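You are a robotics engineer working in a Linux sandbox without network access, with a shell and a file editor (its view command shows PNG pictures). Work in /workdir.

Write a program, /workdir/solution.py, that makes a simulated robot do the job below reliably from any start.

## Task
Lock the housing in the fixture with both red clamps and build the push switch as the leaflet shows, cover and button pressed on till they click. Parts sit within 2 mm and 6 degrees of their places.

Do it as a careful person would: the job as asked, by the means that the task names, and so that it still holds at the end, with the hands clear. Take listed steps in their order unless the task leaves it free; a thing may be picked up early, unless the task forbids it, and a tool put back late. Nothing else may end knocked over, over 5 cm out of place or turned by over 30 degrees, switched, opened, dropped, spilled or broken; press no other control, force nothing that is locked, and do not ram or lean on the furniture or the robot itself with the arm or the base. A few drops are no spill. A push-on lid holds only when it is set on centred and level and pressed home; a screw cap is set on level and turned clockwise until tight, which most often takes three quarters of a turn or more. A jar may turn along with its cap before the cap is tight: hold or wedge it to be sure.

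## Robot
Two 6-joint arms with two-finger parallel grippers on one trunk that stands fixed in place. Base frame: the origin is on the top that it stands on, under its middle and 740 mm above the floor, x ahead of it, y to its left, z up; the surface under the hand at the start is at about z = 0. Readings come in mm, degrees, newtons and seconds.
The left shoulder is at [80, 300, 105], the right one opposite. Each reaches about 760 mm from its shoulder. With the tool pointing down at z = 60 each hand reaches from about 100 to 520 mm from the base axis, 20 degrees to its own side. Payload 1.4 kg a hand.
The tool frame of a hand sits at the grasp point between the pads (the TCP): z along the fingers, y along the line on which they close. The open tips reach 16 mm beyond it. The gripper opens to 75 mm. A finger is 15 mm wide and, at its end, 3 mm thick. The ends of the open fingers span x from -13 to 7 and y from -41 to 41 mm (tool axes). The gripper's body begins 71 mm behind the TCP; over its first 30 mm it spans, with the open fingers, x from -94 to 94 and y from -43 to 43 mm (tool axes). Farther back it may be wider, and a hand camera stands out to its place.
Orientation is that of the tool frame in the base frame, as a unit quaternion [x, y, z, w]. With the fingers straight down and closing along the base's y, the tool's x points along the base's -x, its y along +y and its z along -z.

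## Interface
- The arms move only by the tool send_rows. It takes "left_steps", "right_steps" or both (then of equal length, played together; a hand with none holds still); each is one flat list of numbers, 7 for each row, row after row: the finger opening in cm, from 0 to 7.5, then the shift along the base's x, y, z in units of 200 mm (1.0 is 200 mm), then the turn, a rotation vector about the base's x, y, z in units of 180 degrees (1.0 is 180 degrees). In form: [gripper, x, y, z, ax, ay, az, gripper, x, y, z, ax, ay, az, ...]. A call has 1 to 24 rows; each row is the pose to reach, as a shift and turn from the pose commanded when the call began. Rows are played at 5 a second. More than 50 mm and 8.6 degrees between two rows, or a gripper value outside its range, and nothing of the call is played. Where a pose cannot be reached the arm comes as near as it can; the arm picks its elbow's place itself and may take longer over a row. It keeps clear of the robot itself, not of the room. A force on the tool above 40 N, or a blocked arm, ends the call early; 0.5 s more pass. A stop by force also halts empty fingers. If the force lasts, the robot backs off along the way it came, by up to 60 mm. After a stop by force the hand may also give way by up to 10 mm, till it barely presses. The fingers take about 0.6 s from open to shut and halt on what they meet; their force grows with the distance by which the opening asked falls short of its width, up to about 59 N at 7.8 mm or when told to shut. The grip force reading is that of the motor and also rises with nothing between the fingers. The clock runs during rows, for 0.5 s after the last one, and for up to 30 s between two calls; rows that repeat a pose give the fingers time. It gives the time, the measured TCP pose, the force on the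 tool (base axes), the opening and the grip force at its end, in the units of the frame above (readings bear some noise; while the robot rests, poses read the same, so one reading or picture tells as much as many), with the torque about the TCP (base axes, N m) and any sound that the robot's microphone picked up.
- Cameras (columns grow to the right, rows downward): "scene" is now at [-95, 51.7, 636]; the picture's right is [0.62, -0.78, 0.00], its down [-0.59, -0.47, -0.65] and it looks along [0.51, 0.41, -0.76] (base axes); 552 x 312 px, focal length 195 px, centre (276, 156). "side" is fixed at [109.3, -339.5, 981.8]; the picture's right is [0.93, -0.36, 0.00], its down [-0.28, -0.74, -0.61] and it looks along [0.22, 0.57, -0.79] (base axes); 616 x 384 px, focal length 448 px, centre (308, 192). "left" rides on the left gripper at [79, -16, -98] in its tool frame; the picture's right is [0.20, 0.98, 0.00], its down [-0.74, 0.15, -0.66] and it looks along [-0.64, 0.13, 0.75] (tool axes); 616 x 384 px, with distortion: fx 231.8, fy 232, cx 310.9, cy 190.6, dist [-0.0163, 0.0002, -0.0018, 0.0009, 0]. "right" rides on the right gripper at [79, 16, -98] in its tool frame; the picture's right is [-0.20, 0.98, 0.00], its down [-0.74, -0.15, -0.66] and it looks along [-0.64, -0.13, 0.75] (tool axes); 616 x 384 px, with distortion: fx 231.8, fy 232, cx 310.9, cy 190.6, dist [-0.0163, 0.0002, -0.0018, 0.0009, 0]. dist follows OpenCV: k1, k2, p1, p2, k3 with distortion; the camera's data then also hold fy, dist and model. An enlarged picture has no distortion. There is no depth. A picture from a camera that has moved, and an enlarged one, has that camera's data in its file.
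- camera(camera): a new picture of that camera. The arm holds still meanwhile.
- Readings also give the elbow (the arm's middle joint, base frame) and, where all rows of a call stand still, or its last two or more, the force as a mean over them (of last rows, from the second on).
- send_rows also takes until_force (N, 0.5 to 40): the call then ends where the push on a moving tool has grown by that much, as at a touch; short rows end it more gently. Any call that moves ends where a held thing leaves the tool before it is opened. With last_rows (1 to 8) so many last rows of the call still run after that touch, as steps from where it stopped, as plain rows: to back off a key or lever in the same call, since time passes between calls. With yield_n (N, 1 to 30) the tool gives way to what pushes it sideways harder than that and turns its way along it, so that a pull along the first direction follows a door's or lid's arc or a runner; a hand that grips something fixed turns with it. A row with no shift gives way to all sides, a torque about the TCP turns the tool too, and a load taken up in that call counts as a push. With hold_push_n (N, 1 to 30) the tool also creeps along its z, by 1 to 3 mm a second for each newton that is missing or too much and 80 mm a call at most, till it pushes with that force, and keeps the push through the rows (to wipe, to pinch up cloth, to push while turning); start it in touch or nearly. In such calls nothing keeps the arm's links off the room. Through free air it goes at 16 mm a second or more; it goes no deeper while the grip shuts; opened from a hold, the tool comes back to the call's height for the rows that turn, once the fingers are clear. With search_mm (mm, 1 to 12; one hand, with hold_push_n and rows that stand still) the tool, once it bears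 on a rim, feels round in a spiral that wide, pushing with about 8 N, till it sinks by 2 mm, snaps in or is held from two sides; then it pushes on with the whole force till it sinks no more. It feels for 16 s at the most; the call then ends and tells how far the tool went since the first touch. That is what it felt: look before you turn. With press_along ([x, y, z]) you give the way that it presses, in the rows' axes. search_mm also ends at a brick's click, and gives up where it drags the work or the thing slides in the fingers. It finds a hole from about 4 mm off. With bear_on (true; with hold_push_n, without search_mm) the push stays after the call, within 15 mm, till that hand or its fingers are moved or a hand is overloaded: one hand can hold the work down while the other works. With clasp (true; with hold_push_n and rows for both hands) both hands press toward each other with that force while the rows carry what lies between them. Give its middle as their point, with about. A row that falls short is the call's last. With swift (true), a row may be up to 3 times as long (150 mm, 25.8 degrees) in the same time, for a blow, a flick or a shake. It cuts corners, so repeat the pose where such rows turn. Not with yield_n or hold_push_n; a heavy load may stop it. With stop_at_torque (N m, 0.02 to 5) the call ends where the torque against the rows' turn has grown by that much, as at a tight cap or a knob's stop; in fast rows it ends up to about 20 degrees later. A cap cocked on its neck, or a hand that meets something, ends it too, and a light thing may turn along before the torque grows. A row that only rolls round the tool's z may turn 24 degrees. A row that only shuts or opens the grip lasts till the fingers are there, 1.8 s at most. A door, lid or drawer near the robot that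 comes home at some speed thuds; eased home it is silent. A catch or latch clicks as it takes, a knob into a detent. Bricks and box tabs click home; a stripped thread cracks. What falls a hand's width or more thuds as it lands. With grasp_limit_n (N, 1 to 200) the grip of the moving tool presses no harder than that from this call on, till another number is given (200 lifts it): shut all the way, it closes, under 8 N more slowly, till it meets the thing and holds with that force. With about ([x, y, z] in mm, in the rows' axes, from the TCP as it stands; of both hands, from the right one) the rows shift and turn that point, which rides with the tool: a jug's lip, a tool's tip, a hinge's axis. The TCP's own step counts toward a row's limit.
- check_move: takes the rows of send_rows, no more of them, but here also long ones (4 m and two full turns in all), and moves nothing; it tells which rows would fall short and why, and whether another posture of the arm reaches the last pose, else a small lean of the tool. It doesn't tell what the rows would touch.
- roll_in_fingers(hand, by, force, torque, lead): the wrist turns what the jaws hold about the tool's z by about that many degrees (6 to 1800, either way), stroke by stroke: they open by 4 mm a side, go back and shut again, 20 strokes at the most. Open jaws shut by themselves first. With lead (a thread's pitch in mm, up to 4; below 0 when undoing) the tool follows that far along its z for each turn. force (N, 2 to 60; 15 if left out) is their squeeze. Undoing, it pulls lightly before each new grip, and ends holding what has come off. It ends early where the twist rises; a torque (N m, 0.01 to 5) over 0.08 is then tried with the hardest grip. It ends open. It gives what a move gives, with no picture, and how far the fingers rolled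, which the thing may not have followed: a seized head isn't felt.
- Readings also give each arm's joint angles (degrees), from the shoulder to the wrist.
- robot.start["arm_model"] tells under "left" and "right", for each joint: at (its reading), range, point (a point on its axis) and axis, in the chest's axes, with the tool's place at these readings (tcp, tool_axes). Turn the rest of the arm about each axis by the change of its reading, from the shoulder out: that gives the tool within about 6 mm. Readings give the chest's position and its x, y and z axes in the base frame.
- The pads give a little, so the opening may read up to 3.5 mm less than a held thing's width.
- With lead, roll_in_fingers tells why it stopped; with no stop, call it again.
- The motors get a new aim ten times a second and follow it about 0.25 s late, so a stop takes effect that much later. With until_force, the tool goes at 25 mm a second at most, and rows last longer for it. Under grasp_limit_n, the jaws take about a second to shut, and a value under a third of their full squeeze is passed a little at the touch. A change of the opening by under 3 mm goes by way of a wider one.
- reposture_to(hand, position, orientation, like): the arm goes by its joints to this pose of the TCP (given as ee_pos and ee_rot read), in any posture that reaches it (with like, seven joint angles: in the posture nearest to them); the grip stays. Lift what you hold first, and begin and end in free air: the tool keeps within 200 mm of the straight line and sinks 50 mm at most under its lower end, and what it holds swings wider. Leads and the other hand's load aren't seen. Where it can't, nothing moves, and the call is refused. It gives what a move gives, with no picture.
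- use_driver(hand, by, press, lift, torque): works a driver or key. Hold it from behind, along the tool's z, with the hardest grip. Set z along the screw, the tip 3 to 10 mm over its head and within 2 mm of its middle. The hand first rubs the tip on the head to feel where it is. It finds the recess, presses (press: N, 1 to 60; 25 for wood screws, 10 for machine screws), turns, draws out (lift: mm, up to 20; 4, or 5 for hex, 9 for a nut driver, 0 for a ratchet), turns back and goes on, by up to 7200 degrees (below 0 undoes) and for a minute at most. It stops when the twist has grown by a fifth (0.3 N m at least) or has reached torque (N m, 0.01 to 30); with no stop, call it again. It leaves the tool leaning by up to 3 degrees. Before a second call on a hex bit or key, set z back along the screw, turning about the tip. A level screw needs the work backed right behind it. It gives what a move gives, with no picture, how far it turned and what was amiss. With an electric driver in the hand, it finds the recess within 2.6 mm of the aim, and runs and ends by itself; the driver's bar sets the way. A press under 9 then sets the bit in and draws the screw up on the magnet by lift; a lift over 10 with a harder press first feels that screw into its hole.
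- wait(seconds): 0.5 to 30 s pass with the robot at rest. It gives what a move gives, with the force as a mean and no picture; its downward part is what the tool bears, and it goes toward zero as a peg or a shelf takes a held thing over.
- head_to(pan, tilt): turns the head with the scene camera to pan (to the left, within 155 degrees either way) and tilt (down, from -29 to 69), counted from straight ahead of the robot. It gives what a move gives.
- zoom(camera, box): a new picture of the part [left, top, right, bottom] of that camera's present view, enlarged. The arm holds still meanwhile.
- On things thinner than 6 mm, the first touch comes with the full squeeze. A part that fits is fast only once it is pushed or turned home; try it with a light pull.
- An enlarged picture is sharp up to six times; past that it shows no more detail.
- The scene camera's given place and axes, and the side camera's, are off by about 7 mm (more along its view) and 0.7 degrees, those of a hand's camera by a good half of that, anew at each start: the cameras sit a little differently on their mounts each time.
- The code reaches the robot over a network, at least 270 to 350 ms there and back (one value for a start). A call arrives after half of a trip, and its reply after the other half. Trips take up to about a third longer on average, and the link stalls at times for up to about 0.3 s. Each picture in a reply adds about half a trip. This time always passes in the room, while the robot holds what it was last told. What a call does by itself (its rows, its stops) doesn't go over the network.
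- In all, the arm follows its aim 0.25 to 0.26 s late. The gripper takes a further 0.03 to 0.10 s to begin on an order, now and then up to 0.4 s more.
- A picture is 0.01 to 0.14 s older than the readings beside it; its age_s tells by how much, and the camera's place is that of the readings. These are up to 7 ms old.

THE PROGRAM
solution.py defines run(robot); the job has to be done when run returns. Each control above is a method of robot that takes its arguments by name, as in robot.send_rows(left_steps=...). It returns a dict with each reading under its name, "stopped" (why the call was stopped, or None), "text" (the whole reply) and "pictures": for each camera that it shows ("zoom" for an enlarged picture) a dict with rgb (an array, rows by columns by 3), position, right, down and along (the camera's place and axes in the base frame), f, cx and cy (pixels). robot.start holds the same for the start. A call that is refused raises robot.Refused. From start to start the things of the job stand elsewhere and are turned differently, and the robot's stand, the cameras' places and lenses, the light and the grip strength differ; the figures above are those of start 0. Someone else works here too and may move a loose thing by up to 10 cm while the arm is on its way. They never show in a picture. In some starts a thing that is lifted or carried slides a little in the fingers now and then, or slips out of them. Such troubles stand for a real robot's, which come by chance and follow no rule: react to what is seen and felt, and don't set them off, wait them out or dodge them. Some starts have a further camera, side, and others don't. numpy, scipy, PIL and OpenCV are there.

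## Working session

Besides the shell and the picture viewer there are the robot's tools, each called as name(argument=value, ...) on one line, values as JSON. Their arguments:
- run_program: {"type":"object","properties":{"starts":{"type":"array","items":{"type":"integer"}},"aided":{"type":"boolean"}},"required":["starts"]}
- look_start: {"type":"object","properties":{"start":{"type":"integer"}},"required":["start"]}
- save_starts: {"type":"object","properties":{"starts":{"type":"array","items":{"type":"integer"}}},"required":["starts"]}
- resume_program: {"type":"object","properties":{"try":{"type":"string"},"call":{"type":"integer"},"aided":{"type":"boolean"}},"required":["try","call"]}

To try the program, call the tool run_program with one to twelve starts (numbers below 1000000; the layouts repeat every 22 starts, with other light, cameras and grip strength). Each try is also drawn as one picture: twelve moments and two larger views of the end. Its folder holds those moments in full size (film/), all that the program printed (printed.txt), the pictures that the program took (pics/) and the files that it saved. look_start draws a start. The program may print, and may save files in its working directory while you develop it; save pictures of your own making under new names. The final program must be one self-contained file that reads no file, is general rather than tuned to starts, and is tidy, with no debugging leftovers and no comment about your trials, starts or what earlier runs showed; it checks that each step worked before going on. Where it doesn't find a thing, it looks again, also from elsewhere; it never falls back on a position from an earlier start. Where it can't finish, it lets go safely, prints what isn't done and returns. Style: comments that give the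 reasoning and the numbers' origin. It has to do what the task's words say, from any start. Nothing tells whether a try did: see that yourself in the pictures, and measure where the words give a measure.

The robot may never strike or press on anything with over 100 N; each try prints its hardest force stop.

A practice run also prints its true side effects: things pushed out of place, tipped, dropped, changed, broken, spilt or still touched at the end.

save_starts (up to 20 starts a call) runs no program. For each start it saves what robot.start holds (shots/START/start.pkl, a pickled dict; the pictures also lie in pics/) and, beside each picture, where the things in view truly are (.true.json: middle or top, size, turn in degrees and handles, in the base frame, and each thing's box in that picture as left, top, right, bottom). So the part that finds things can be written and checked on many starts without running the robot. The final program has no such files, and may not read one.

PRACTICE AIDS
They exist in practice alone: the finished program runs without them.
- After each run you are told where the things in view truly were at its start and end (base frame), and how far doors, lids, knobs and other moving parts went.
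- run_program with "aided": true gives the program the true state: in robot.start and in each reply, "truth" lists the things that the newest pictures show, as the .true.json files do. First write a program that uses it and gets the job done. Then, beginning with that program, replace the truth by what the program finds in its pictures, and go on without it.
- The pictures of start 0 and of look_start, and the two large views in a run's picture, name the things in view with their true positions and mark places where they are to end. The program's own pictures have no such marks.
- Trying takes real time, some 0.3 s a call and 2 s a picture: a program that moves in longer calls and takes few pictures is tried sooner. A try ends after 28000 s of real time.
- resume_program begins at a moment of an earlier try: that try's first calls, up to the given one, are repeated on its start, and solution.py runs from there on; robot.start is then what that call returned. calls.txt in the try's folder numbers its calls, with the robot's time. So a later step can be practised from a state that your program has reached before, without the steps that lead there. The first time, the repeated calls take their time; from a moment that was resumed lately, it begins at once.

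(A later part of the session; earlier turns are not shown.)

```bash
cd /workdir && cat parts/60_arm.py parts/70_cell.py
```

```text
# ======================================================================================
# Moving one arm.  Paths are planned in the joint angles that the arm is believed to truly have.
# ======================================================================================

BACKLASH = np.array([0.19, 0.07, 0, 0, 0.1, 0.07])      # degrees that a link trails its motor
FRICTION = np.array([[-0.3, -1.1, -0.6, -0.75, -0.67, -0.45],     # degrees that a motor trails its command,
                     [0.27, 0.65, 0.75, 0.55, 0.67, 0.53]])        # when its angle falls and when it rises
STIFFNESS = 0.5                                         # N for each mm that the command lies below a touch


class Setback(Exception):
    """A step did not work out.  Things may have changed, so look again before going on."""


class Arm:
    def __init__(self, robot, side, belief):
        self.robot, self.side, self.belief = robot, side, belief
        self.tool, self.camera = side + " tool", side + " camera"
        self.command = self.motors(robot.start)
        self.mount = inv(tool_frame(side, self.command)) @ View(robot.start["pictures"][side]).given
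        belief.add_arm(side, self.command, self.mount)
        self.grip = self.opening = FULL_OPENING
        self.lag = FRICTION + [-BACKLASH, BACKLASH]
        self.in_step = False        # whether the robot's commanded pose is known exactly
        self.held, self.width = None, 0.0       # the part between the fingers
        self.parked = np.r_[self.command[0], FOLDED[1:]]
        self.sounds, self.force = [], 0.0       # what was heard, and the last upward force on the tool

    @property
    def joints(self):
        read = self.belief.read[self.side]
        return read + self.belief.bias(self.side, read)

    @property
    def T(self):
        return self.belief.pose(self.tool)

    def solve(self, T):
        return joints_at(self.side, T @ inv(self.belief.value[self.tool]))

    @property
    def offsets(self):
        return self.belief.value[self.side][:6]

    def is_parked(self):
        return norm(self.belief.read[self.side] - self.parked) < 6

    def room(self, joints):
        return joint_room(joints - self.offsets)

    def guard(self, joints, opening):
        """Distance of the hand from where the robot refuses to take it; that goes by the joint readings."""
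        frames, balls = link_frames(self.side, joints - self.offsets), hand_balls(opening, self.mount)
        hand, upper_arm = carried(frames[-1], balls), (frames[1][:, None, :3, 3], frames[2][:, None, :3, 3], UPPER_ARM_GUARD)
        return np.min([(off_segment(hand, a, b) - balls[:, 3]).min(1) - radius for a, b, radius in (*GUARDS, upper_arm)], 0)

    def motors(self, reply):
        """The joint readings are rounded, so they give the hand's turn and the TCP reading its place."""
        q, sign = reply[self.side + "_joint angles"], SIDES[self.side]
        rough = tool_frame(self.side, [-sign * q[0], q[1], q[3] - 90, q[4] - 90, sign * (q[5] - 90), sign * q[6]])
        return joints_at(self.side, pose(rough[:3, :3], reply[self.side + "_ee_pos"]))

    def passed(self, motor_path):
        """The links follow their motors through the backlash."""
        links = self.belief.read[self.side]
        for motors in motor_path:
            links = np.clip(links, motors - BACKLASH, motors + BACKLASH)
        self.belief.arm_moved(self.side, links)

    def send(self, commands, **options):
        """Play joint commands as rows.  Gives the motors' angles at the end."""
        for first in range(0, len(commands), 24):
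            origin, rows = tool_frame(self.side, self.command), []
            for self.command in commands[first:first + 24]:
                T = tool_frame(self.side, self.command)
                turn = Rotation.from_matrix(T[:3, :3] @ origin[:3, :3].T).as_rotvec() / np.pi
                rows += [self.grip / 10, *(T - origin)[:3, 3] / 200, *turn]
            reply = self.robot.send_rows(**{self.side + "_steps": [float(v) for v in rows]}, **options)
            self.opening, self.force = reply[self.side + "_opening"], reply[self.side + "_wrist_force"][2]
            self.sounds += [line for line in reply["text"].splitlines() if line.startswith("heard")]
            trouble = reply["stopped"] or next((words for words in ("out of reach", "leant on") if words in reply["text"]), None)
            if trouble:
                self.command, self.in_step = self.motors(reply), False
                self.passed([self.command])
                raise Setback(f"the {self.side} arm reports: {trouble}")
        return self.motors(reply)

    def get_in_step(self):
        """Rows count from the commanded pose, which is not told.  This sets it outright; free air only."""
        if not self.in_step:
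            T = tool_frame(self.side, self.command)
            reply = self.robot.reposture_to(hand=self.side, position=T[:3, 3].tolist(),
                                            orientation=Rotation.from_matrix(T[:3, :3]).as_quat().tolist())
            self.passed([self.motors(reply)])
            self.in_step = True

    def lead_to(self, commands, command):
        """Append steps up to a command, none over 8 degrees or 35 mm (25 mm with a load)."""
        stride = 25 if self.held else 35
        tools = tool_frame(self.side, np.linspace(commands[-1], command, 9))
        length = 8 * np.linalg.norm(np.diff(tools[:, :3, 3], axis=0), axis=1).max()
        turn = 8 * Rotation.from_matrix(tools[1:, :3, :3] @ tools[:-1, :3, :3].transpose(0, 2, 1)).magnitude().max()
        count = int(np.ceil(max(length / stride, np.degrees(turn) / 8, 0.1)))
        commands += list(np.linspace(commands[-1], command, count + 1)[1:])

    def follow(self, path, touching=False):
        """Go along joint angles.  Each joint's command leads it by the lag that its friction causes in
        that direction; the lags are learnt from free moves."""
        start = at = self.belief.read[self.side]
        goals, run, commands = start + np.array(path) - self.joints, np.zeros(6), [self.command]
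        goals += self.belief.bias(self.side, start) - self.belief.bias(self.side, goals)
        for goal in goals:
            step = np.where(np.abs(goal - at) > 0.04, goal - at, 0)
            at, run = at + step, np.where(step * run < 0, step, run + step)
            led = at + self.lag[(step > 0).astype(int), range(6)]
            held = np.clip(commands[-1], *(at + 0.6 * self.lag))        # well short of slipping
            self.lead_to(commands, np.where(step != 0, led, held))
        motors = self.send(commands[1:] + commands[-1:] * 2)
        self.passed(goals - goals[-1] + motors if norm(goals[-1] - start) > 3 and not touching else [motors])
        lag = np.clip(self.command - self.belief.read[self.side], *(2 * FRICTION + [-BACKLASH, BACKLASH]))
        for j in np.flatnonzero((np.abs(run) > 1) & (np.abs(run) < 20) & (not touching)):
            self.lag[int(run[j] > 0), j] += 0.25 * (lag[j] - self.lag[int(run[j] > 0), j])

    def nudge(self, change):
        """Turn some joints by a little.  A joint that sticks is asked for more each time, starting from
        less than its usual lag, because it cannot be stopped once it slips."""
        at, way = self.belief.read[self.side], np.sign(change)
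        lead = way * np.maximum(way * (self.command - at), 0.8 * way * self.lag[(way > 0).astype(int), range(6)])
        commands = [self.command]
        self.lead_to(commands, np.where(way != 0, at + change + lead, self.command))
        self.passed([self.send(commands[1:] + commands[-1:] * 2)])

    def line(self, *poses, step=5.0):
        """Joint angles along straight lines from the present pose through the given ones."""
        path = []
        for A, B in zip((self.T, *poses), poses):
            twist = to_twist(inv(A) @ B)
            count = int(np.ceil(max(norm(twist[:3]) / step, norm(twist[3:]) / 4, 0.1)))
            path += [A @ from_twist(twist * t) for t in np.linspace(0, 1, count + 1)[1:]]
        path = self.solve(np.array(path))
        if self.room(path).min() < -0.8:
            raise Setback(f"a move is beyond the {self.side} arm's joints")
        return path

    def move(self, *poses, step=8.0, touching=False):
        self.follow(self.line(*poses, step=step), touching=touching)

    def settle(self, T, within=0.5, height=1.5, point=(0, 0, TIP)):
        """Come to rest with a point of the tool where T puts it, within so many mm across and in
        height.  Friction leaves each joint that moves about 0.2 degrees off, so the last corrections
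        use only the shoulder, for height, and the wrist, whose levers are short.
        Gives whether it had to move."""
        fine = [1, 3, 4, 5]
        for attempt in range(12):
            *links, tool = link_frames(self.side, self.joints)
            axes = np.array([link[:3, axis] for link, axis in zip(links, JOINT_AXES)])
            levers = np.radians(np.cross(axes, apply(tool, point) - [link[:3, 3] for link in links]))
            turn = Rotation.from_matrix(T[:3, :3] @ self.T[:3, :3].T).as_rotvec(degrees=True)
            change = np.zeros(6)
            change[fine] = np.linalg.solve(np.c_[levers, axes @ T[:3, 2]][fine].T,
                                           np.r_[apply(T, point) - apply(self.T, point), turn @ T[:3, 2]])
            if norm(turn - change @ axes) > 1.0 + 0.1 * attempt or np.abs(change).max() > 2:
                self.follow(self.line(T, step=15))
                continue
            reach = np.maximum(np.linalg.norm(levers, axis=1), 1.0)
            change[np.abs(change) * reach < np.array([1, height, 1, within, within, within]) * (1 + 0.08 * attempt)] = 0
            if not change.any():
                break
            self.nudge(change)
        return attempt > 0

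    def dip(self, point):
        """The turn of the joints that lowers a point by 1 mm.  The shoulder is about level with the work,
        so it does that alone, and the joints that would stir the point sideways can stay stuck."""
        return np.eye(6)[1] * np.degrees(1 / (norm((point - shoulder(self.side))[:2]) - 20))

    def relax(self):
        """Stop pushing."""
        self.follow([self.joints], touching=True)

    def set_fingers(self, opening, **options):
        self.grip = float(np.clip(opening, 0, FULL_OPENING))
        self.passed([self.send([self.command] * 3, **options)])

    def picture(self, points=None):
        """A view of the hand camera, enlarged on the points if they are given."""
        (width, height), lens = self.robot.start["pictures"][self.side]["rgb"].shape[1::-1], self.robot.start["pictures"][self.side]
        zoom = 1
        if points is not None:
            seen = apply(inv(self.belief.pose(self.camera)), points)
            uv = np.clip(lens["f"] * seen[:, :2] / np.maximum(seen[:, 2:], 1) + (lens["cx"], lens["cy"]), 0, (width, height))
            zoom = min(6, *((width, height) / (np.ptp(uv, axis=0) + 1)))
        if zoom < 1.1:
            view = View(self.robot.camera(camera=self.side)["pictures"][self.side])
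        else:
            half = np.array([width, height]) / zoom / 2
            middle = np.clip((uv.min(0) + uv.max(0)) / 2, half, (width, height) - half)
            view = View(self.robot.zoom(camera=self.side, box=[*(middle - half).tolist(), *(middle + half).tolist()])["pictures"]["zoom"])
        self.passed([joints_at(self.side, view.given @ inv(self.mount))])
        view.camera, view.T = self.camera, self.belief.pose(self.camera)
        return view
# ======================================================================================
# The work cell: what stands where, and how to move and look among it
# ======================================================================================

PARTS = {"housing": "housing", "contact unit": "contact unit", "orange terminal": "orange terminal",
         "green terminal": "green terminal", "first cord grip": "cord grip", "second cord grip": "cord grip",
         "lamp": "lamp", "cover": "cover", "button": "button"}
CLAMPS = {"left clamp": -1, "right clamp": 1}
FIT_FLOOR = spread(0.15, 0.15, 0.15, 0.15, 0.15, 0.15)      # the shapes are not more exact than this
TRAVEL_ROOM, TALLEST_PART = 12.0, 40.0


def kind_of(name):
    return KINDS["clamp" if name in CLAMPS else PARTS.get(name, name)]


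def fit_floor(view, name, T):
    """The error of a fit that no number of edges removes.  Most of it lies along the line of sight:
    distance shows only in a thing's size, and blur moves a whole outline by up to half a pixel."""
    sight = apply(inv(T), view.eye)
    error = np.r_[sight, 0, 0, 0] * (0.05 + 0.5 * norm(sight) / view.f) / kind_of(name).radius
    return FIT_FLOOR * (100 if name == "leaflet" else 1) + np.outer(error, error)


def gaps(points, radii, solids):
    """For each set of balls, its least distance (at most 30 mm) from the bodies."""
    room, low, high = np.full(len(points), 30.0), points.min(1) - 80, points.max(1) + 80
    for solid in solids:
        near = ((solid.corners.max(0) > low) & (solid.corners.min(0) < high)).all(1)
        if near.any():
            room[near] = np.minimum(room[near], (solid.distance(points[near]) - radii).min(1))
    return room


class Cell:
    def __init__(self, robot):
        self.robot, self.belief = robot, Belief()
        self.arms = {side: Arm(robot, side, self.belief) for side in SIDES}
        self.known = set()
        self.random = np.random.default_rng(1)

    def pose(self, name):
        return self.belief.pose(name)

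    # ---- What stands in the way ---------------------------------------------------------

    def solids(self, but=()):
        """All bodies that are known, except the named things and arms, as they hide things."""
        solids = list(STAND)
        for name in sorted(self.known - set(but)):
            T = self.pose(name)
            solids += [solid.moved(T) for solid in kind_of(name).shape.solids]
        for side, arm in self.arms.items():
            if side not in but:
                solids += arm_solids(side, arm.joints, arm.opening, arm.mount)
        return solids

    def obstacles(self, arm, but=None):
        """What an arm has to keep clear of.  The other arm will be parked by then; it gets 25 mm more
        room, since the errors of both add up."""
        other = self.arms[OTHER[arm.side]]
        return self.solids((*SIDES, arm.held, but)) + [solid.grown(25) for solid in arm_solids(other.side, other.parked, FULL_OPENING, other.mount)]

    def wall(self):
        """The bench ends in a panel behind the leaflet.  Gives its normal and its distance."""
        if not {"fixture", "leaflet"} <= self.known:
            return np.array([1.0, 0, 0]), 1e4
        normal = self.pose("fixture")[:3, 1]
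        return normal, (apply(self.pose("leaflet"), KINDS["leaflet"].corners) @ normal).max()

    def clearance(self, arm, joints, opening, solids, load=None, floor=0.0):
        """Least distance (mm, at most 30) of the arm from anything, for each set of joint angles.
        The load is given as points in the tool frame."""
        balls = hand_balls(opening, arm.mount)
        if load is not None:
            balls = np.r_[balls, np.c_[load, np.zeros(len(load))]]
        frames = link_frames(arm.side, joints)
        points = np.concatenate([carried(frames[-1], balls), carried(frames[2], FOREARM_BALLS)], 1)
        radii, (normal, distance) = np.r_[balls[:, 3], FOREARM_BALLS[:, 3]], self.wall()
        room = (np.minimum(points[..., 2] - floor, distance - points @ normal) - radii).min(1)
        return np.min([room, gaps(points, radii, solids), arm.guard(joints, opening)], 0)

    def load_points(self, name, T):
        """Points that stand for a thing at the pose T in the tool."""
        return apply(T, np.r_[kind_of(name).corners[::2], kind_of(name).sketch.samples[::4, :3]])

    def route(self, arm, goal):
        """The shortest free way to these joint angles through a few sampled postures, or None."""
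        arm.get_in_step()
        solids = self.obstacles(arm)
        load = self.load_points(arm.held, self.belief.value[arm.held]) if arm.held else None
        ends = np.array([arm.joints, goal])

        def room(joints):
            return self.clearance(arm, joints, max(arm.opening, arm.grip), solids, load, TALLEST_PART)

        # The ends may lie close to things; more room is asked the farther the arm is from them.
        at_ends, weights = room(ends), np.array([7, 7, 6, 4, 4, 2.0])      # mm that the hand moves per degree

        def free(joints):
            away = np.linalg.norm((joints[:, None] - ends) * weights, axis=2)
            return room(joints) >= np.minimum(TRAVEL_ROOM, (at_ends - 0.5 + 0.1 * away).min(1))

        def between(a, b):
            return np.linspace(a, b, 2 + int(norm((b - a) * weights) / 12))

        tools = tool_frame(arm.side, ends)
        raised = np.concatenate([joints_at(arm.side, shift(z=z) @ tools) for z in (40, 90, 150)])
        nodes = np.r_[ends, raised, [(end[0], *FOLDED[1:5], end[5]) for end in ends]]
        nodes = nodes[(np.arange(len(nodes)) < 2) | (arm.room(nodes) > 0)]
        checked = {}
        for extra in (0, 40, 160):
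            mix = self.random.dirichlet(np.full(len(nodes), 2 / len(nodes)), extra) @ nodes + self.random.normal(0, 18, (extra, 6))
            mix = mix[arm.room(mix) > 0]
            nodes = np.r_[nodes, mix[free(mix)]] if len(mix) else nodes
            cost = np.linalg.norm((nodes[:, None] - nodes) * weights, axis=2) + 30
            for edge in (edge for edge, passable in checked.items() if not passable):
                cost[edge] = cost[edge[::-1]] = 0
            for _ in range(150):
                before = csgraph.dijkstra(cost, indices=1, return_predecessors=True)[1]
                route = [0]
                while route[-1] not in (1, -9999):
                    route.append(before[route[-1]])
                if route[-1] != 1:
                    break
                for edge in zip(route, route[1:]):
                    if edge not in checked:
                        checked[edge] = free(between(*nodes[list(edge)])).all()
                    if not checked[edge]:
                        cost[edge] = cost[edge[::-1]] = 0
                        break
                else:
                    return nodes[route[1:]]
        return None

    def travel(self, arm, goal):
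        route = self.route(arm, goal)
        if route is None:
            raise Setback(f"no free way for the {arm.side} arm")
        arm.follow(route)

    def park(self, arm):
        if not arm.is_parked():
            self.travel(arm, arm.parked + arm.offsets)

    # ---- Looking ------------------------------------------------------------------------

    def occluders(self, view, but=()):
        """What can hide things in this view.  Of its own arm a hand camera sees only the fingers."""
        for arm in self.arms.values():
            if view.camera == arm.camera:
                hand = finger_solids(arm.opening) + [block((-98, 8), (-70, 70), (-90, -52))]
                return self.solids((*but, arm.side)) + [solid.moved(arm.T) for solid in hand]
        return self.solids(but)

    def calibrate_camera(self, arm):
        """Find how the hand camera truly sits, from where it sees the fingertips."""
        arm.set_fingers(30)
        view = arm.picture(apply(arm.T, lattice((-30, 12), (-35, 35), (-15, 22))))
        doubt = self.belief.doubt(arm.camera, arm.tool)
        starts = [arm.T @ shift(x, y) for x in (-5, 0, 5) for y in (-5, 0, 5)]
        fit = max((fit_shape([view], finger_shape(arm.opening), arm.T, doubt, start=T, capture=2.5) for T in starts),
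                  key=lambda fit: fit.support)
        if fit.support > 0.6:
            self.belief.observe(arm.camera, arm.tool, fit.T, fit.information, fit.pull, FIT_FLOOR)
        return fit.support > 0.6

    def fit(self, view, name, expected=None):
        """Fit a thing near where it is expected, starting from several sides if that is in doubt."""
        kind, view.T = kind_of(name), self.pose(view.camera)
        expected = self.pose(name) if expected is None else expected
        doubt, others = self.belief.doubt(view.camera, name) + FIT_FLOOR, self.occluders(view, [name])
        scale = np.r_[1, 1, 1, [np.radians(kind.radius)] * 3]
        variances, axes = np.linalg.eigh(doubt * scale * scale[:, None])
        sigmas = np.sqrt(variances[::-1][:3])
        starts = [expected] + [expected @ from_twist(k * sigma * axis / scale)
                               for sigma, axis in zip(sigmas, axes.T[::-1]) if sigma > 0.7 for k in (-1.5, 1.5)]
        if sigmas[0] > 2.5:
            search, turn = Search(view, others), min(20, np.sqrt(doubt[5, 5])) * (kind.period > 0)
            trials = [search.slide(kind, expected @ upright(0, 0, k * turn), min(3.5 * sigmas[0], 60)) for k in (-2, -1, 0, 1, 2)]
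            starts = [expected] + [T for _, T in sorted(trials, key=lambda trial: -trial[0])[:3]]
        capture = np.clip(sigmas[0], 1.0, kind.grain)
        fits = [fit_shape([view], kind.shape, expected, doubt, others, start, capture) for start in starts]
        return max(fits, key=lambda fit: fit.merit)

    def measure(self, view, name):
        """Fit a thing and, if it is there, take that in."""
        fit = self.fit(view, name)
        there = fit.merit > 0.35 and fit.length > 60
        if there:
            self.belief.observe(view.camera, name, fit.T, fit.information, fit.pull, fit_floor(view, name, fit.T))
        return there

    def picture(self, arm, *names):
        """A view that takes in the named things, with room for the doubt about them."""
        points = []
        for name in names:
            margin = 4 + 3 * np.sqrt(np.linalg.eigvalsh(self.belief.doubt(arm.camera, name)[:3, :3])[-1])
            corners = apply(self.pose(name), kind_of(name).corners)
            points += [corners + margin * offset for offset in np.r_[np.eye(3), -np.eye(3)]]
        return arm.picture(np.concatenate(points))

    def look(self, arm, *names):
        """Take a picture and measure the things.  Gives whether each was where it was expected."""
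        view = self.picture(arm, *names)
        return [self.measure(view, name) for name in names]

    def viewpoints(self, arm, target, distance, but=()):
        """Postures from which the hand camera sees a point, the best first.  It is then 22 degrees off
        the tool's axis, which is in the picture and clear of the fingers."""
        offset = target[:2] - shoulder(arm.side)[:2]
        heading, ray = np.degrees(np.arctan2(offset[1], offset[0])), rot_y(-22)[:, 2]
        poses, costs = [], []
        for roll, pitch, farther in product(range(-90, 91, 30), range(-80, 41, 15), (1, 1.25, 1.6, 2.1)):
            R = rot_z(heading) @ rot_y(pitch) @ rot_z(roll) @ DOWN
            poses.append(pose(R, target - R @ (arm.mount[:3, 3] + ray * distance * farther)))
            costs.append(3 * farther + np.square((np.degrees(np.arccos(-(R @ ray)[2])) - 22) / 20))
        poses = np.array(poses)
        joints = arm.solve(poses)
        costs = np.array(costs) + np.linalg.norm(joints - arm.joints, axis=1) / 100
        solids, blockers = self.obstacles(arm), self.solids((*SIDES, arm.held, *but))
        load = self.load_points(arm.held, self.belief.value[arm.held]) if arm.held else None
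        usable = np.flatnonzero(arm.room(joints) > 2)
        usable = usable[self.clearance(arm, joints[usable], arm.opening, solids, load, 20) > TRAVEL_ROOM + 5]
        patch = target + lattice((-12, 12), (-12, 12), [0])
        for k in usable:
            costs[k] += 8 * hidden(patch, apply(poses[k], arm.mount[:3, 3]), blockers).mean()
        return joints[usable[np.argsort(costs[usable])]]
```

```bash
cd /workdir && cat parts/75_finding.py
```

```text
# ======================================================================================
# Finding things.  The head camera gives hints; a hand camera checks each from close by, and looks
# behind whatever hides the bench from the head.
# ======================================================================================

GRID = np.stack(np.broadcast_arrays(np.arange(0, 880, 20)[:, None], np.arange(-1100, 1100, 20), 0.0), -1)    # on the bench
Hint = namedtuple("Hint", "quality place")


class Finder(Cell):
    def __init__(self, robot):
        super().__init__(robot)
        self.order = list(SIDES)        # the arm nearer to the fixture comes first
        self.calibrated = set()
        self.hints = {kind: [] for kind in PARTS.values()}
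        self.rejected = {kind: [] for kind in PARTS.values()}
        self.bench = np.zeros(GRID.shape[:2], bool)     # where bare bench was seen
        self.unseen = np.ones(GRID.shape[:2])           # how likely a missing part is to lie there

    def in_range(self, points):
        """Loose things lie in front of the panel and not much beyond an arm's length."""
        normal, distance = self.wall()
        from_shoulder = np.hypot(points[..., 0] - 60, np.abs(points[..., 1]) - 300)
        return (points[..., 0] > 0) & (from_shoulder < 820) & (points @ normal < distance)

    def freedom(self, view, name):
        """How a thing on the bench may differ from a guess T, as seen by this camera."""
        def covariance(T):
            self.belief.put(name, T, level_spread(T, 100, 0.3, 0.1 if tilt_of(T) < 1 else 1.5, 30))
            return self.belief.doubt(view.camera, name)
        return covariance

    def adopt(self, view, name, fit):
        self.freedom(view, name)(fit.guess)
        self.belief.observe(view.camera, name, fit.T, fit.information, fit.pull, fit_floor(view, name, fit.T))
        view.T = self.pose(view.camera)
        self.known.add(name)

    # ---- From the head ------------------------------------------------------------------

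    def overview(self, pan):
        """The head camera's view, put together from nine enlarged pictures.  Each has its own
        exposure, so it is matched to the plain picture."""
        self.robot.head_to(pan=pan, tilt=62)
        plain = self.robot.camera(camera="scene")["pictures"]["scene"]["rgb"]
        height, width = np.array(plain.shape[:2]) // 3
        tiles = []
        for top, left in product(height * np.arange(3), width * np.arange(3)):
            tile = self.robot.zoom(camera="scene", box=[int(v) for v in (left, top, left + width, top + height)])["pictures"]["zoom"]
            small = cv2.resize(tile["rgb"], (width, height), interpolation=cv2.INTER_AREA)
            gain = np.median((plain[top:top + height, left:left + width] + 1.0) / (small + 1.0), (0, 1))
            tiles.append({**tile, "rgb": np.clip(tile["rgb"] * gain, 0, 255).astype(np.uint8)})
        view = View({**tiles[0], "rgb": np.vstack([np.hstack([tile["rgb"] for tile in tiles[k:k + 3]]) for k in (0, 3, 6)])})
        view.camera, self.belief.read["head"] = "scene camera", view.given
        return view

    def calibrate_head(self, view):
        """Find how the head camera truly sits, from where it sees the arms' base plates."""
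        self.belief.put(view.camera, np.eye(4), spread(6, 6, 9, 0.5, 0.5, 0.5), "head")
        doubt, others = self.belief.doubt(view.camera, None), STAND[:-2] + self.solids()[len(STAND):]
        fit = max((fit_shape([view], plates_shape(), np.eye(4), doubt, others, shift(x, y), 5) for x in (-10, 0, 10) for y in (-10, 0, 10)),
                  key=lambda fit: fit.merit)
        say("plates", round(fit.support, 2), fmt(fit.T))
        if fit.support > 0.5:
            self.belief.observe(view.camera, None, fit.T, fit.information, fit.pull, spread(1, 1, 1, 0.2, 0.2, 0.1))
        view.T = self.pose(view.camera)

    def find_furniture(self, search, name):
        """The fixture is found by its teal sensor, the leaflet by its white sheet, which faces the robot
        from behind the fixture.  Both have many like edges side by side, so the fit is started afresh
        from all round the first result."""
        def allowed(points):
            if name == "fixture":
                return self.in_range(points) & (np.hypot(*points[:, :2].T) < 800)
            across, behind, _ = apply(inv(self.pose("fixture")), points).T
            return (np.abs(across) < 550) & (np.abs(behind - 300) < 200)

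        view, kind, fits = search.view, KINDS[name], []
        for place in search.patches(kind, kind.coloured[:, 2].mean(), (350, 0), 750, allowed)[:3]:
            facing = np.degrees(np.arctan2(place[1], place[0])) - 90
            reach, turns = (130, (facing - 70, facing + 70)) if name == "leaflet" else (8, None)
            fits.append(search.locate(kind, place, reach, [np.eye(4)], self.freedom(view, name), turns))
        fit = max(filter(None, fits), key=lambda fit: fit.quality, default=None)
        if fit and fit.quality > 1.0:
            guess, step = fit.guess, 0.6 * kind.grain
            for _ in range(2):
                starts = [fit.T @ upright(x, y, np.degrees(turn / kind.radius)) for x, y, turn in product((-step, 0, step), repeat=3)]
                fit = max((fit_shape([view], kind.sketch, guess, self.freedom(view, name)(guess), search.others, T, step / 2) for T in starts),
                          key=lambda fit: fit.merit)
            say("plates", name, fit.support)
            fit.guess = guess
            self.adopt(view, name, fit)
            search.others = self.occluders(view)

    def note_hints(self, search, middle, reach, within):
        """Note where the missing parts may lie, and what was seen of the bench within so many mm."""
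        view = search.view
        for name in {PARTS[name]: name for name in PARTS if name not in self.known}.values():
            kind, hints = kind_of(name), self.hints[PARTS[name]]
            for place in search.patches(kind, kind.coloured[:, 2].mean(), middle, reach, self.in_range)[:5]:
                fit = search.locate(kind, place, 0.45 * kind.radius, [np.eye(4)], self.freedom(view, name))
                if fit and fit.quality > 0.85:
                    hints.append(Hint(fit.quality, apply(fit.T, kind.coloured.mean(0))))
            hints.sort(key=lambda hint: -hint.quality)
            hints[:] = [hint for k, hint in enumerate(hints) if all(norm(hint.place - other.place) > 15 for other in hints[:k])][:4]
            say('hints', name, [(round(q, 2), np.round(p[:2])) for q, p in hints])
        cells = GRID.reshape(-1, 3) + (0, 0, 8)
        seen = (search.in_sight(cells) & (np.linalg.norm(cells - view.eye, axis=1) < within)).reshape(self.unseen.shape)
        self.bench |= seen & (sample_image(search.bench, view.project(GRID)) > 0.5) & self.in_range(GRID)
        self.unseen[ndimage.binary_erosion(seen)] *= 0.15

    def survey(self):
        """Fold the arms where they are and find the fixture, the leaflet and hints of the parts.  Then
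        swing the arms outward, as far as the back panel allows, and look at what they hid."""
        for arm in self.arms.values():
            self.park(arm)
        for pan in (0, 35, -35, 70, -70):
            view = self.overview(pan)
            self.calibrate_head(view)
            search = Search(view, self.occluders(view))
            for name in ("fixture", "leaflet"):
                if name not in self.known and (name == "fixture" or "fixture" in self.known):
                    self.find_furniture(search, name)
            if "leaflet" in self.known:
                break
        else:
            raise Setback("the fixture or the leaflet is not to be seen")
        middle = self.pose("fixture")[:3, 3]
        self.order.sort(key=lambda side: norm(middle - shoulder(side)))
        self.unseen = 1 / (1 + (np.linalg.norm(GRID - middle, axis=2) / 550) ** 6)
        self.note_hints(search, middle, 560, 1300)
        for arm in self.arms.values():
            postures = FOLDED + np.outer(np.arange(0, 56, 5) * SIDES[arm.side], np.eye(6)[0])
            normal, distance = self.wall()
            # 90 mm are left for what hangs on the panel, such as the row of sockets.
            clear = (carried(tool_frame(arm.side, postures), hand_balls(FULL_OPENING, arm.mount)) @ normal).max(1) < distance - 90
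            arm.parked = postures[max(clear.cumprod().sum() - 1, 0)]
            self.park(arm)
        if min(len([hint for hint in self.hints[kind] if hint.quality > 1.25]) - list(PARTS.values()).count(kind) for kind in self.hints) < 0:
            view = self.overview(pan)
            view.T = self.pose(view.camera)
            self.note_hints(Search(view, self.occluders(view)), middle, 560, 1300)
        for name, end in CLAMPS.items():
            self.belief.put(name, clamp_pose(end, 0), spread(0.3, 0.3, 0.3, 0.1, 0.1, 3), "fixture")
            self.known.add(name)

    # ---- From a hand --------------------------------------------------------------------

    def call_on(self, arm):
        """Give an arm the floor.  The first time, it learns its errors from views of the fixture."""
        self.park(self.arms[OTHER[arm.side]])
        if arm.side in self.calibrated:
            return
        arm.get_in_step()
        self.calibrate_camera(arm)
        used = []
        for x, distance in ((0, 280), (-70, 190), (70, 190), (0, 190)):
            postures = self.viewpoints(arm, apply(self.pose("fixture"), (x, 0, NEST_TOP)), distance, self.known - {"leaflet"})[:12]
            if self.travel_to_any(arm, sorted(postures, key=lambda q: -min([norm(q - other) for other in used] + [50]))):
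                used.append(arm.joints)
                self.look(arm, "fixture", *CLAMPS, *["leaflet"] * (distance > 200))
        self.calibrated.add(arm.side)

    def travel_to_any(self, arm, postures):
        for posture in postures[:3]:
            route = self.route(arm, posture)
            if route is not None:
                arm.follow(route)
                return True
        return False

    def sees_well(self, arm, place, distance):
        camera = self.pose(arm.camera)
        ray = apply(inv(camera), place)
        sight = unit(camera[:3, 3] - place)[2]
        hand = [solid.moved(arm.T) for solid in finger_solids(arm.opening)]
        return (norm(ray) < 1.5 * distance and (np.abs(ray[:2]) < (0.9 * ray[2], 0.55 * ray[2])).all() and 0.7 < sight < 0.98
                and not hidden(place + lattice((-25, 25), (-25, 25), [30]), camera[:3, 3], self.solids([arm.side]) + hand).any())

    def go_and_see(self, place, distance, afresh=False):
        """Bring a hand camera to see a place.  Gives its arm, or None."""
        for side in self.order:
            arm = self.arms[side]
            if not afresh and side in self.calibrated and self.sees_well(arm, place, distance):
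                return arm
            if len(self.viewpoints(arm, place, distance)):
                self.call_on(arm)
                postures = self.viewpoints(arm, place, distance)
                if self.travel_to_any(arm, [q for q in postures if not afresh or norm(q - arm.joints) > 25]):
                    return arm
        return None

    def inspect(self, arm, name, place):
        """Look closely at a place.  Gives whether the part lies there, upright or else in another rest."""
        kind = kind_of(name)
        reach = 35 + kind.radius
        view = arm.picture(place + lattice((-reach, reach), (-reach, reach), (-10, 15)))
        search, fits = Search(view, self.occluders(view)), []
        upright_rest, *other_rests = kind.rests()
        for rests, handicap in (([upright_rest], 0), (other_rests, 0.15)):
            height = np.mean([apply(rest, kind.coloured)[:, 2] for rest in rests])
            for patch in search.patches(kind, height, place, reach, self.in_range)[:2]:
                fit = search.locate(kind, patch, 0.45 * kind.radius, rests, self.freedom(view, name))
                say("inspect", name, np.round(patch), len(rests), fit and (round(fit.support, 2), round(fit.score, 2), round(fit.margin, 2), fmt(fit.T)))
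                if fit and fit.support > 0.45:
                    fits.append((fit.quality - handicap, fit))
            quality, fit = max(fits, key=lambda entry: entry[0], default=(0, None))
            if quality > 1.3:
                break
        if quality > 1.15:
            self.adopt(view, name, fit)
        return quality > 1.15

    def explore(self):
        """Look at the stretch of bench where a missing part is likeliest to lie."""
        cells = GRID.reshape(-1, 3) + (0, 0, 1)
        covered = np.min([solid.distance(cells) for solid in self.solids(SIDES)], 0).reshape(self.unseen.shape) < 0
        near_bench = ndimage.binary_dilation(self.bench, iterations=8)
        weight = ndimage.gaussian_filter(self.unseen * (near_bench & self.in_range(GRID) & ~covered), 2.5) * ~covered
        target = GRID[np.unravel_index(weight.argmax(), weight.shape)]
        say("explore", target, weight.max())
        arm = self.go_and_see(target, 260, afresh=True)
        if arm:
            view = arm.picture()
            self.note_hints(Search(view, self.occluders(view)), target, 260, 520)
        self.unseen[np.linalg.norm(GRID - target, axis=2) < 50] *= 0.4

    def find(self, name):
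        """Follow the hints of a part, and explore when there are none."""
        kind = PARTS[name]
        for _ in range(30):
            if not self.hints[kind]:
                self.explore()
                continue
            place = self.hints[kind].pop(0).place
            taken = any(solid.distance(place) < 2 for solid in self.solids(SIDES))
            if taken or sum(norm(place - other) < 25 for other in self.rejected[kind]) > 1:
                continue
            arm = self.go_and_see(place, 190, afresh=any(norm(place - other) < 25 for other in self.rejected[kind]))
            if arm and self.inspect(arm, name, place):
                return
            self.rejected[kind].append(place)
        raise Setback(f"the {name} is not to be found")

    def lose(self, name):
        """The part is not where it was believed to be; most likely it is within a hand's width or two."""
        place, kind = self.pose(name)[:3, 3] * (1, 1, 0), PARTS[name]
        self.known.discard(name)
        self.hints[kind], self.rejected[kind] = [], []
        self.unseen = 0.02 + np.exp(-0.5 * np.square(np.linalg.norm(GRID - place, axis=2) / 100))
```

```bash
cd /workdir && cat parts/80_planning.py
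```

```text
# ======================================================================================
# Choosing grasps.  Costs are in rough units of risk: under 3 is easy, over 10 is a last resort.
# ======================================================================================

# A seat lies in the frame of its base.  On the way down the part's foot passes the gates, where it
# first has to be in line with something.  The depth is how far down the fingers may take hold; at an
# opening of span both fingertips fit on its top, to press it.
Seat = namedtuple("Seat", "base x y z gates depth span snaps", defaults=[False])
SEATS = {
    "housing": Seat("fixture", 0, 0, NEST_FLOOR, (NEST_TOP,), 8.5, 34),
    "contact unit": Seat("housing", 0, -7, 7, (HOUSING_TOP,), 9, 15),
    "orange terminal": Seat("housing", -34, -7, 7, (HOUSING_TOP,), 9, 0),
    "green terminal": Seat("housing", 34, -7, 7, (HOUSING_TOP,), 9, 0),
    "first cord grip": Seat("housing", -34, 17, 7, (HOUSING_TOP,), 8, 0),
    "second cord grip": Seat("housing", 34, 17, 7, (HOUSING_TOP,), 8, 0),
    "lamp": Seat("housing", 0, 17, 7, (HOUSING_TOP,), 12, 0),
    "cover": Seat("housing", 0, 0, 17, (28, HOUSING_TOP), 13, 40, snaps=True),
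    "button": Seat("housing", 0, -7, 38, (46,), 10, 0, snaps=True),
}
PAD = np.array([0, 0, TIP - 4])         # the middle of the part of the pads that grips
PITCHES = range(-50, 41, 10)            # beyond these the camera or the gripper's rail meets the bench
STAGING = 8.0                           # the cost of setting a part down and taking it anew

# Further handles of upright parts, as (x, y, height of the top, turn of the closing line, width):
# the walls between the housing's pockets and the contact unit's plunger.
HANDLES = {"housing": [(x, -7, HOUSING_TOP, yaw, 9.2) for x in (-18, 18) for yaw in (90, 270)],
           "contact unit": [(0, 0, 39, yaw, 7.0) for yaw in range(0, 360, 30)]}
# Where no square grasp will do, the fingers may close askew, by these (turn, slope); the part gives way.
SKEWS = list(product((0, -12, 12, -24, 24), repeat=2))

# T is the tool's pose in the part once it is held, and width the part's between the pads; as the fingers
# begin to shut, these are the approach and the span.  The cost tells how awkward the hold is.
Grasp = namedtuple("Grasp", "T width cost approach span", defaults=[0, None, None])
# A pose on the bench, and the cost that is left from there.
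Stage = namedtuple("Stage", "place rest cost")


def pinch(point, yaw, pitch, slope=0):
    """The tool with its pads at a point, closing along y turned by the yaw, leaning about that line."""
    R = rot_z(yaw) @ rot_x(slope) @ rot_y(pitch) @ DOWN
    return pose(R, point - R @ PAD)


def backed_off(T, distance, vertical):
    """Tool poses drawn back, either straight up or along the fingers."""
    return shift(z=distance) @ T if vertical else T @ shift(z=-distance)


def extent(kind, rest):
    """Lowest and highest corner of the block by which a part is gripped, when it lies in this rest."""
    x, y, z = kind.size
    corners = apply(rest, lattice((-x / 2, x / 2), (-y / 2, y / 2), (0, z)))
    return corners.min(0), corners.max(0)


def grasps(name, T, skews=SKEWS[:1]):
    """Ways to take a part that lies as T does between the pads.  One that is not upright is taken
    by its middle, so that it can be set down on another face.  A long one may be taken near an end."""
    kind, holds, found = kind_of(name), [], []
    rest = max(kind.rests(), key=lambda rest: rest[2, :3] @ T[2, :3])
    low, high = extent(kind, rest)
    for yaw in range(0, 360, 30 if kind.period == 0 and abs(rest[2, 2]) > 0.9 else 90):
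        length, width = (high - low)[[1, 0] if yaw % 180 == 90 else [0, 1]]
        for along in (0, -36, 36) if length > 100 else (0,):
            x, y, _ = (low + high) / 2 + along * rot_z(yaw)[:, 0]
            depth = SEATS[name].depth if tilt_of(rest) < 1 else high[2] / 2 + 7
            holds.append((x, y, high[2] - depth, yaw, width, abs(along) / 18))
    if tilt_of(rest) < 1:
        holds += [(x, y, top - 9, yaw, width, 2) for x, y, top, yaw, width in HANDLES.get(name, ())]
    for (x, y, lowest, yaw, width, cost), pitch, (turn, slope) in product(holds, PITCHES, skews):
        skew = np.radians(np.hypot(turn, slope))
        span = width / np.cos(skew) + 24 * np.tan(skew)         # the part faces up to 24 mm of each finger
        if span < FULL_OPENING - 8:
            # The lowest corner of the fingertips is at the given height; on a slope, that of the upper one.
            below_pad = 4 * np.cos(np.radians(pitch)) + 6 * abs(np.sin(np.radians(pitch)))
            point = np.array([x, y, max(lowest - width / 2 * np.tan(np.radians(abs(slope))), 2.5) + below_pad])
            found.append(Grasp(inv(rest) @ pinch(point, yaw, pitch), width, cost + (pitch / 25) ** 2 + (turn / 12) ** 2 + (slope / 9) ** 2,
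                               inv(rest) @ pinch(point, yaw + turn, pitch, slope), span))
    return found


class Planner(Finder):
    def __init__(self, robot):
        super().__init__(robot)
        self.failures = []          # (side, tool pose) of attempts that came to nothing
        self.stages = {}

    def seat(self, name, turn=0.0, z=None):
        seat = SEATS[name]
        return self.pose(seat.base) @ upright(seat.x, seat.y, turn, seat.z if z is None else z)

    def misgivings(self, arm, poses):
        """A cost for tool poses like those that failed before, and for calling on the farther arm."""
        costs = np.full(len(poses), 1.5 * (arm.side != self.order[0]))
        for side, T in self.failures:
            apart = np.linalg.norm((poses - T)[:, :3, 3], axis=1) / 40, np.linalg.norm((poses - T)[:, :3, :3], axis=(1, 2)) / 0.5
            costs += 4 * (side == arm.side) * np.exp(-np.square(apart).sum(0))
        return costs

    def awkwardness(self, arm, poses, openings, solids, needed, vertical):
        """A cost for each tool pose and the last 40 mm to it; infinite where it cannot be done or
        leaves less than the needed room (mm)."""
        poses, openings = np.reshape(poses, (-1, 4, 4)), np.round(openings) + np.zeros(len(poses))
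        joints = np.stack([arm.solve(backed_off(poses, distance, vertical)) for distance in (0, 15, 40)], 1)
        room = arm.room(joints).min(1)
        costs = np.where(room > 1, 3 / (1 + np.abs(room)), np.inf)
        for opening in np.unique(openings):
            index = np.flatnonzero(np.isfinite(costs) & (openings == opening))
            if len(index):
                # The floor is let down by what the hand's balls allow for errors, as the bench has been measured.
                clear = self.clearance(arm, joints[index].reshape(-1, 6), opening, solids, floor=-3).reshape(-1, 3).min(1)
                costs[index] += 0.5 * np.maximum(12 - arm.guard(joints[index, 0], opening), 0)
                costs[index] += np.where(clear > needed, 2 / (1 + np.abs(clear - needed)), np.inf)
        return costs + self.misgivings(arm, poses)

    def pick_costs(self, arm, name, options):
        """Cost and finger opening for each grasp.  The fingers stray by up to 4 mm as they come down,
        so they open wide where there is room."""
        solids, poses = self.obstacles(arm, name), self.pose(name) @ [grasp.approach for grasp in options]
        best, spans = (np.full(len(options), np.inf), np.zeros(len(options))), np.array([grasp.span for grasp in options])
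        for gap in (19, 12, 7):
            openings = np.minimum(2 * np.ceil((spans + gap) / 2), FULL_OPENING)
            costs = self.awkwardness(arm, poses, openings, solids, 2.5 if gap > 7 else 0.5, self.belief.parent[name] is not None)
            costs += np.array([grasp.cost for grasp in options]) + np.square(np.maximum(19 - (openings - spans), 0) / 4.5)
            best = np.minimum(costs, best[0]), np.where(costs < best[0], openings, best[1])
        return best

    def fitting_costs(self, arm, name, options):
        """Cost and best turn in its seat for each grasp.  The camera has to look down into the seat,
        which it does up to a lean of about 35 degrees."""
        turns, solids = np.arange(0, 360, kind_of(name).period or 45), self.obstacles(arm, name)
        leans, costs = 180 - np.array([tilt_of(grasp.T) for grasp in options]), np.full((len(options), len(turns)), np.inf)
        usable = np.flatnonzero(leans < 35)
        if len(usable):
            poses = [self.seat(name, turn, SEATS[name].z + 3) @ options[k].T for k in usable for turn in turns]
            openings = np.repeat([options[k].width + 4 for k in usable], len(turns))
            costs[usable] = self.awkwardness(arm, poses, openings, solids, 0.5, True).reshape(len(usable), -1)
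        off_middle = np.array([norm(apply(grasp.T, PAD)[:2]) for grasp in options])      # it would tilt under the push
        return costs.min(1) + (leans / 25) ** 2 + (off_middle / 12) ** 2, turns[costs.argmin(1)]

    def free_places(self, name):
        """Level poses on bare bench where a part has room: at up to 20 spots, well apart, by preference
        roomy, in easy reach and near to where it is."""
        kind, solids = kind_of(name), self.solids((*SIDES, name))
        cells = GRID[ndimage.binary_erosion(ndimage.binary_closing(self.bench, iterations=2), iterations=2)]
        room = np.min([solid.distance(cells + (0, 0, 5)) for solid in solids], 0) - min(kind.size) / 2
        reach, away = (np.linalg.norm((cells - point)[:, :2], axis=1) for point in (shoulder(self.order[0]), self.pose(name)[:3, 3]))
        merit, spots = np.where(room > 25, np.minimum(room, 90) - 0.3 * np.maximum(np.abs(reach - 380) - 100, 0) - 0.15 * away, -np.inf), []
        while len(spots) < 20 and np.isfinite(merit).any():
            spots.append(cells[merit.argmax()])
            merit[np.linalg.norm(cells - spots[-1], axis=1) < 75] = -np.inf
        places = np.reshape([upright(*spot[:2], yaw) for spot in spots for yaw in range(0, 360, 30)], (-1, 4, 4))
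        return places[gaps(carried(places, self.load_points(name, shift(z=2))), 0, solids) > 15]

    def list_stages(self, name):
        """Where a part could be set down.  Upright, the cost left is that of the best grasp from which
        it can be fitted; on its side it needs one more turn in the air, upside down two."""
        if name not in self.stages:
            places = self.free_places(name)
            options, left = grasps(name, np.eye(4)), np.full(len(places), 1.5 * STAGING)
            for arm in self.arms.values():
                fitting = self.fitting_costs(arm, name, options)[0]
                for k in np.argsort(fitting)[:min(10, np.isfinite(fitting).sum())]:
                    picking = self.awkwardness(arm, places @ options[k].T, min(options[k].width + 19, FULL_OPENING),
                                               self.obstacles(arm, name), 2.5, False)
                    left = np.minimum(left, picking + options[k].cost + fitting[k])
            self.stages[name] = [Stage(places, rest, left if tilt_of(rest) < 1 else STAGING * (1 + tilt_of(rest) / 90))
                                 for rest in kind_of(name).rests()]
        return self.stages[name]

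    def staging(self, arm, name, grasp):
        """The best way to set down a part in this hold, as (cost, its pose at the touch, its pose at rest).
        It may touch down on an edge, leaning by under half the angle at which it would topple."""
        kind, best, solids = kind_of(name), (np.inf, None, None), self.obstacles(arm, name)
        for places, rest, left in self.list_stages(name):
            tool, (low, high) = rest @ grasp.T, extent(kind, rest)
            pitch = np.degrees(np.arctan2(tool[2, 0], -tool[2, 2]))
            topple = np.degrees(np.arctan2(np.abs(tool[1::-1, 1]) @ (high - low)[:2], high[2]))
            lean = pitch - np.clip(pitch, -42, 30)
            if abs(tool[2, 1]) > 0.45 or abs(lean) > topple / 2 + 10:
                continue
            lean = np.clip(lean, -topple / 2, topple / 2)
            touch = from_twist(np.r_[0, 0, 0, -lean * tool[:3, 1]]) @ rest
            touch = shift(z=-apply(touch, kind.corners)[:, 2].min()) @ touch
            costs = STAGING + left + abs(lean) / 8 + np.linalg.norm((places - self.pose(name))[:, :3, 3], axis=1) / 400
            trial = np.flatnonzero((costs < best[0]) & (arm.room(arm.solve(places @ touch @ grasp.T)) > 1))
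            trial = trial[np.argsort(costs[trial])[:30]]
            costs = costs[trial] + self.awkwardness(arm, places[trial] @ touch @ grasp.T, min(grasp.width + 14, FULL_OPENING), solids, 2.5, False)
            if len(trial) and costs.min() < best[0]:
                best = costs.min(), places[trial[costs.argmin()]] @ touch, places[trial[costs.argmin()]] @ rest
        return best

    def choose_grasp(self, name):
        """The arm, grasp and opening that bring a part to its seat most easily, at once or by stages."""
        best = (np.inf,)
        for skews, enough in ((SKEWS[:1], 2 * STAGING), (SKEWS[1:], np.inf)):
            options, choices = grasps(name, self.pose(name), skews), []
            for arm in self.arms.values():
                picking, openings = self.pick_costs(arm, name, options)
                usable = np.argsort(picking)[:min(np.isfinite(picking).sum(), 60)]
                fitting = self.fitting_costs(arm, name, [options[k] for k in usable])[0]
                choices += [(picking[k], cost, arm, options[k], openings[k]) for k, cost in zip(usable, fitting)]
            best = min([best] + [(picking + fitting, *choice) for picking, fitting, *choice in choices], key=lambda choice: choice[0])
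            for picking, _, arm, grasp, opening in sorted(choices, key=lambda choice: choice[0])[:30]:
                if picking + STAGING + 2 < best[0]:
                    best = min(best, (picking + self.staging(arm, name, grasp)[0], arm, grasp, opening), key=lambda choice: choice[0])
            if best[0] < enough:
                break
        say("choice", name, round(best[0], 1), np.isfinite(best[0]) and (best[1].side, fmt(best[2].T), fmt(inv(best[2].T) @ best[2].approach), best[3]))
        return best[1:] if np.isfinite(best[0]) else None

    def choose_stroke(self, name):
        """The arm, the tool's pose in the part and the move by which to drag a part toward a shoulder.
        The fingertips should lie on its far half, lest it tip, and as steeply as the reach allows."""
        kind, T, choices = kind_of(name), self.pose(name), []
        top = apply(T, kind.shape.solids[0].corners)[:, 2].max() if name != "housing" else HOUSING_TOP
        for arm in self.arms.values():
            offset = (T[:3, 3] - shoulder(arm.side)) * (1, 1, 0)
            outward, heading, solids = unit(offset), np.degrees(np.arctan2(offset[1], offset[0])), self.obstacles(arm, name)
            turns = [rot_z(heading) @ rot_y(pitch) @ rot_z(roll) @ DOWN for pitch in range(-70, 1, 4) for roll in range(-90, 91, 15)]
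            tips = np.array([(x, y, TIP) for x in (-6, 6) for y in (-2.8, 2.8)])
            for swerve, beyond in product((0, -25, 25), (0.25, 0.1, -0.1, -0.3)):
                move = rot_z(swerve) @ outward * -np.clip(norm(offset) - 630, 50, 130)
                way = apply(T, kind.corners)[None] + np.linspace(0.1, 1, 10)[:, None, None] * move + (0, 0, 2)
                point = (T[:3, 3] + beyond * min(kind.size[:2]) * outward) * (1, 1, 0) + (0, 0, top)
                poses = np.array([pose(R, point - R @ tips[(tips @ R[2]).argmin()]) for R in turns])
                joints = arm.solve(np.array([poses, shift(*move) @ poses]))
                usable = np.flatnonzero((arm.room(joints) > 0.5).all(0))
                if len(usable) and gaps(way, 0, solids).min() > 5:
                    clear = self.clearance(arm, joints[:, usable].reshape(-1, 6), 0, solids, floor=-3).reshape(2, -1).min(0)
                    costs = 10 / (1 + np.abs(clear)) - 8 * beyond + abs(swerve) / 25 + poses[usable, 2, 2] + self.misgivings(arm, poses[usable])
                    choices += [(cost, arm, inv(T) @ poses[k], move) for cost, k, room in zip(costs, usable, clear) if room > 1]
        best = min(choices, key=lambda choice: choice[0], default=None)
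        say("stroke", name, best and (best[0], best[1].side, fmt(T @ best[2]), np.round(best[1].solve(T @ best[2])), best[3]))
        return best and best[1:]
```

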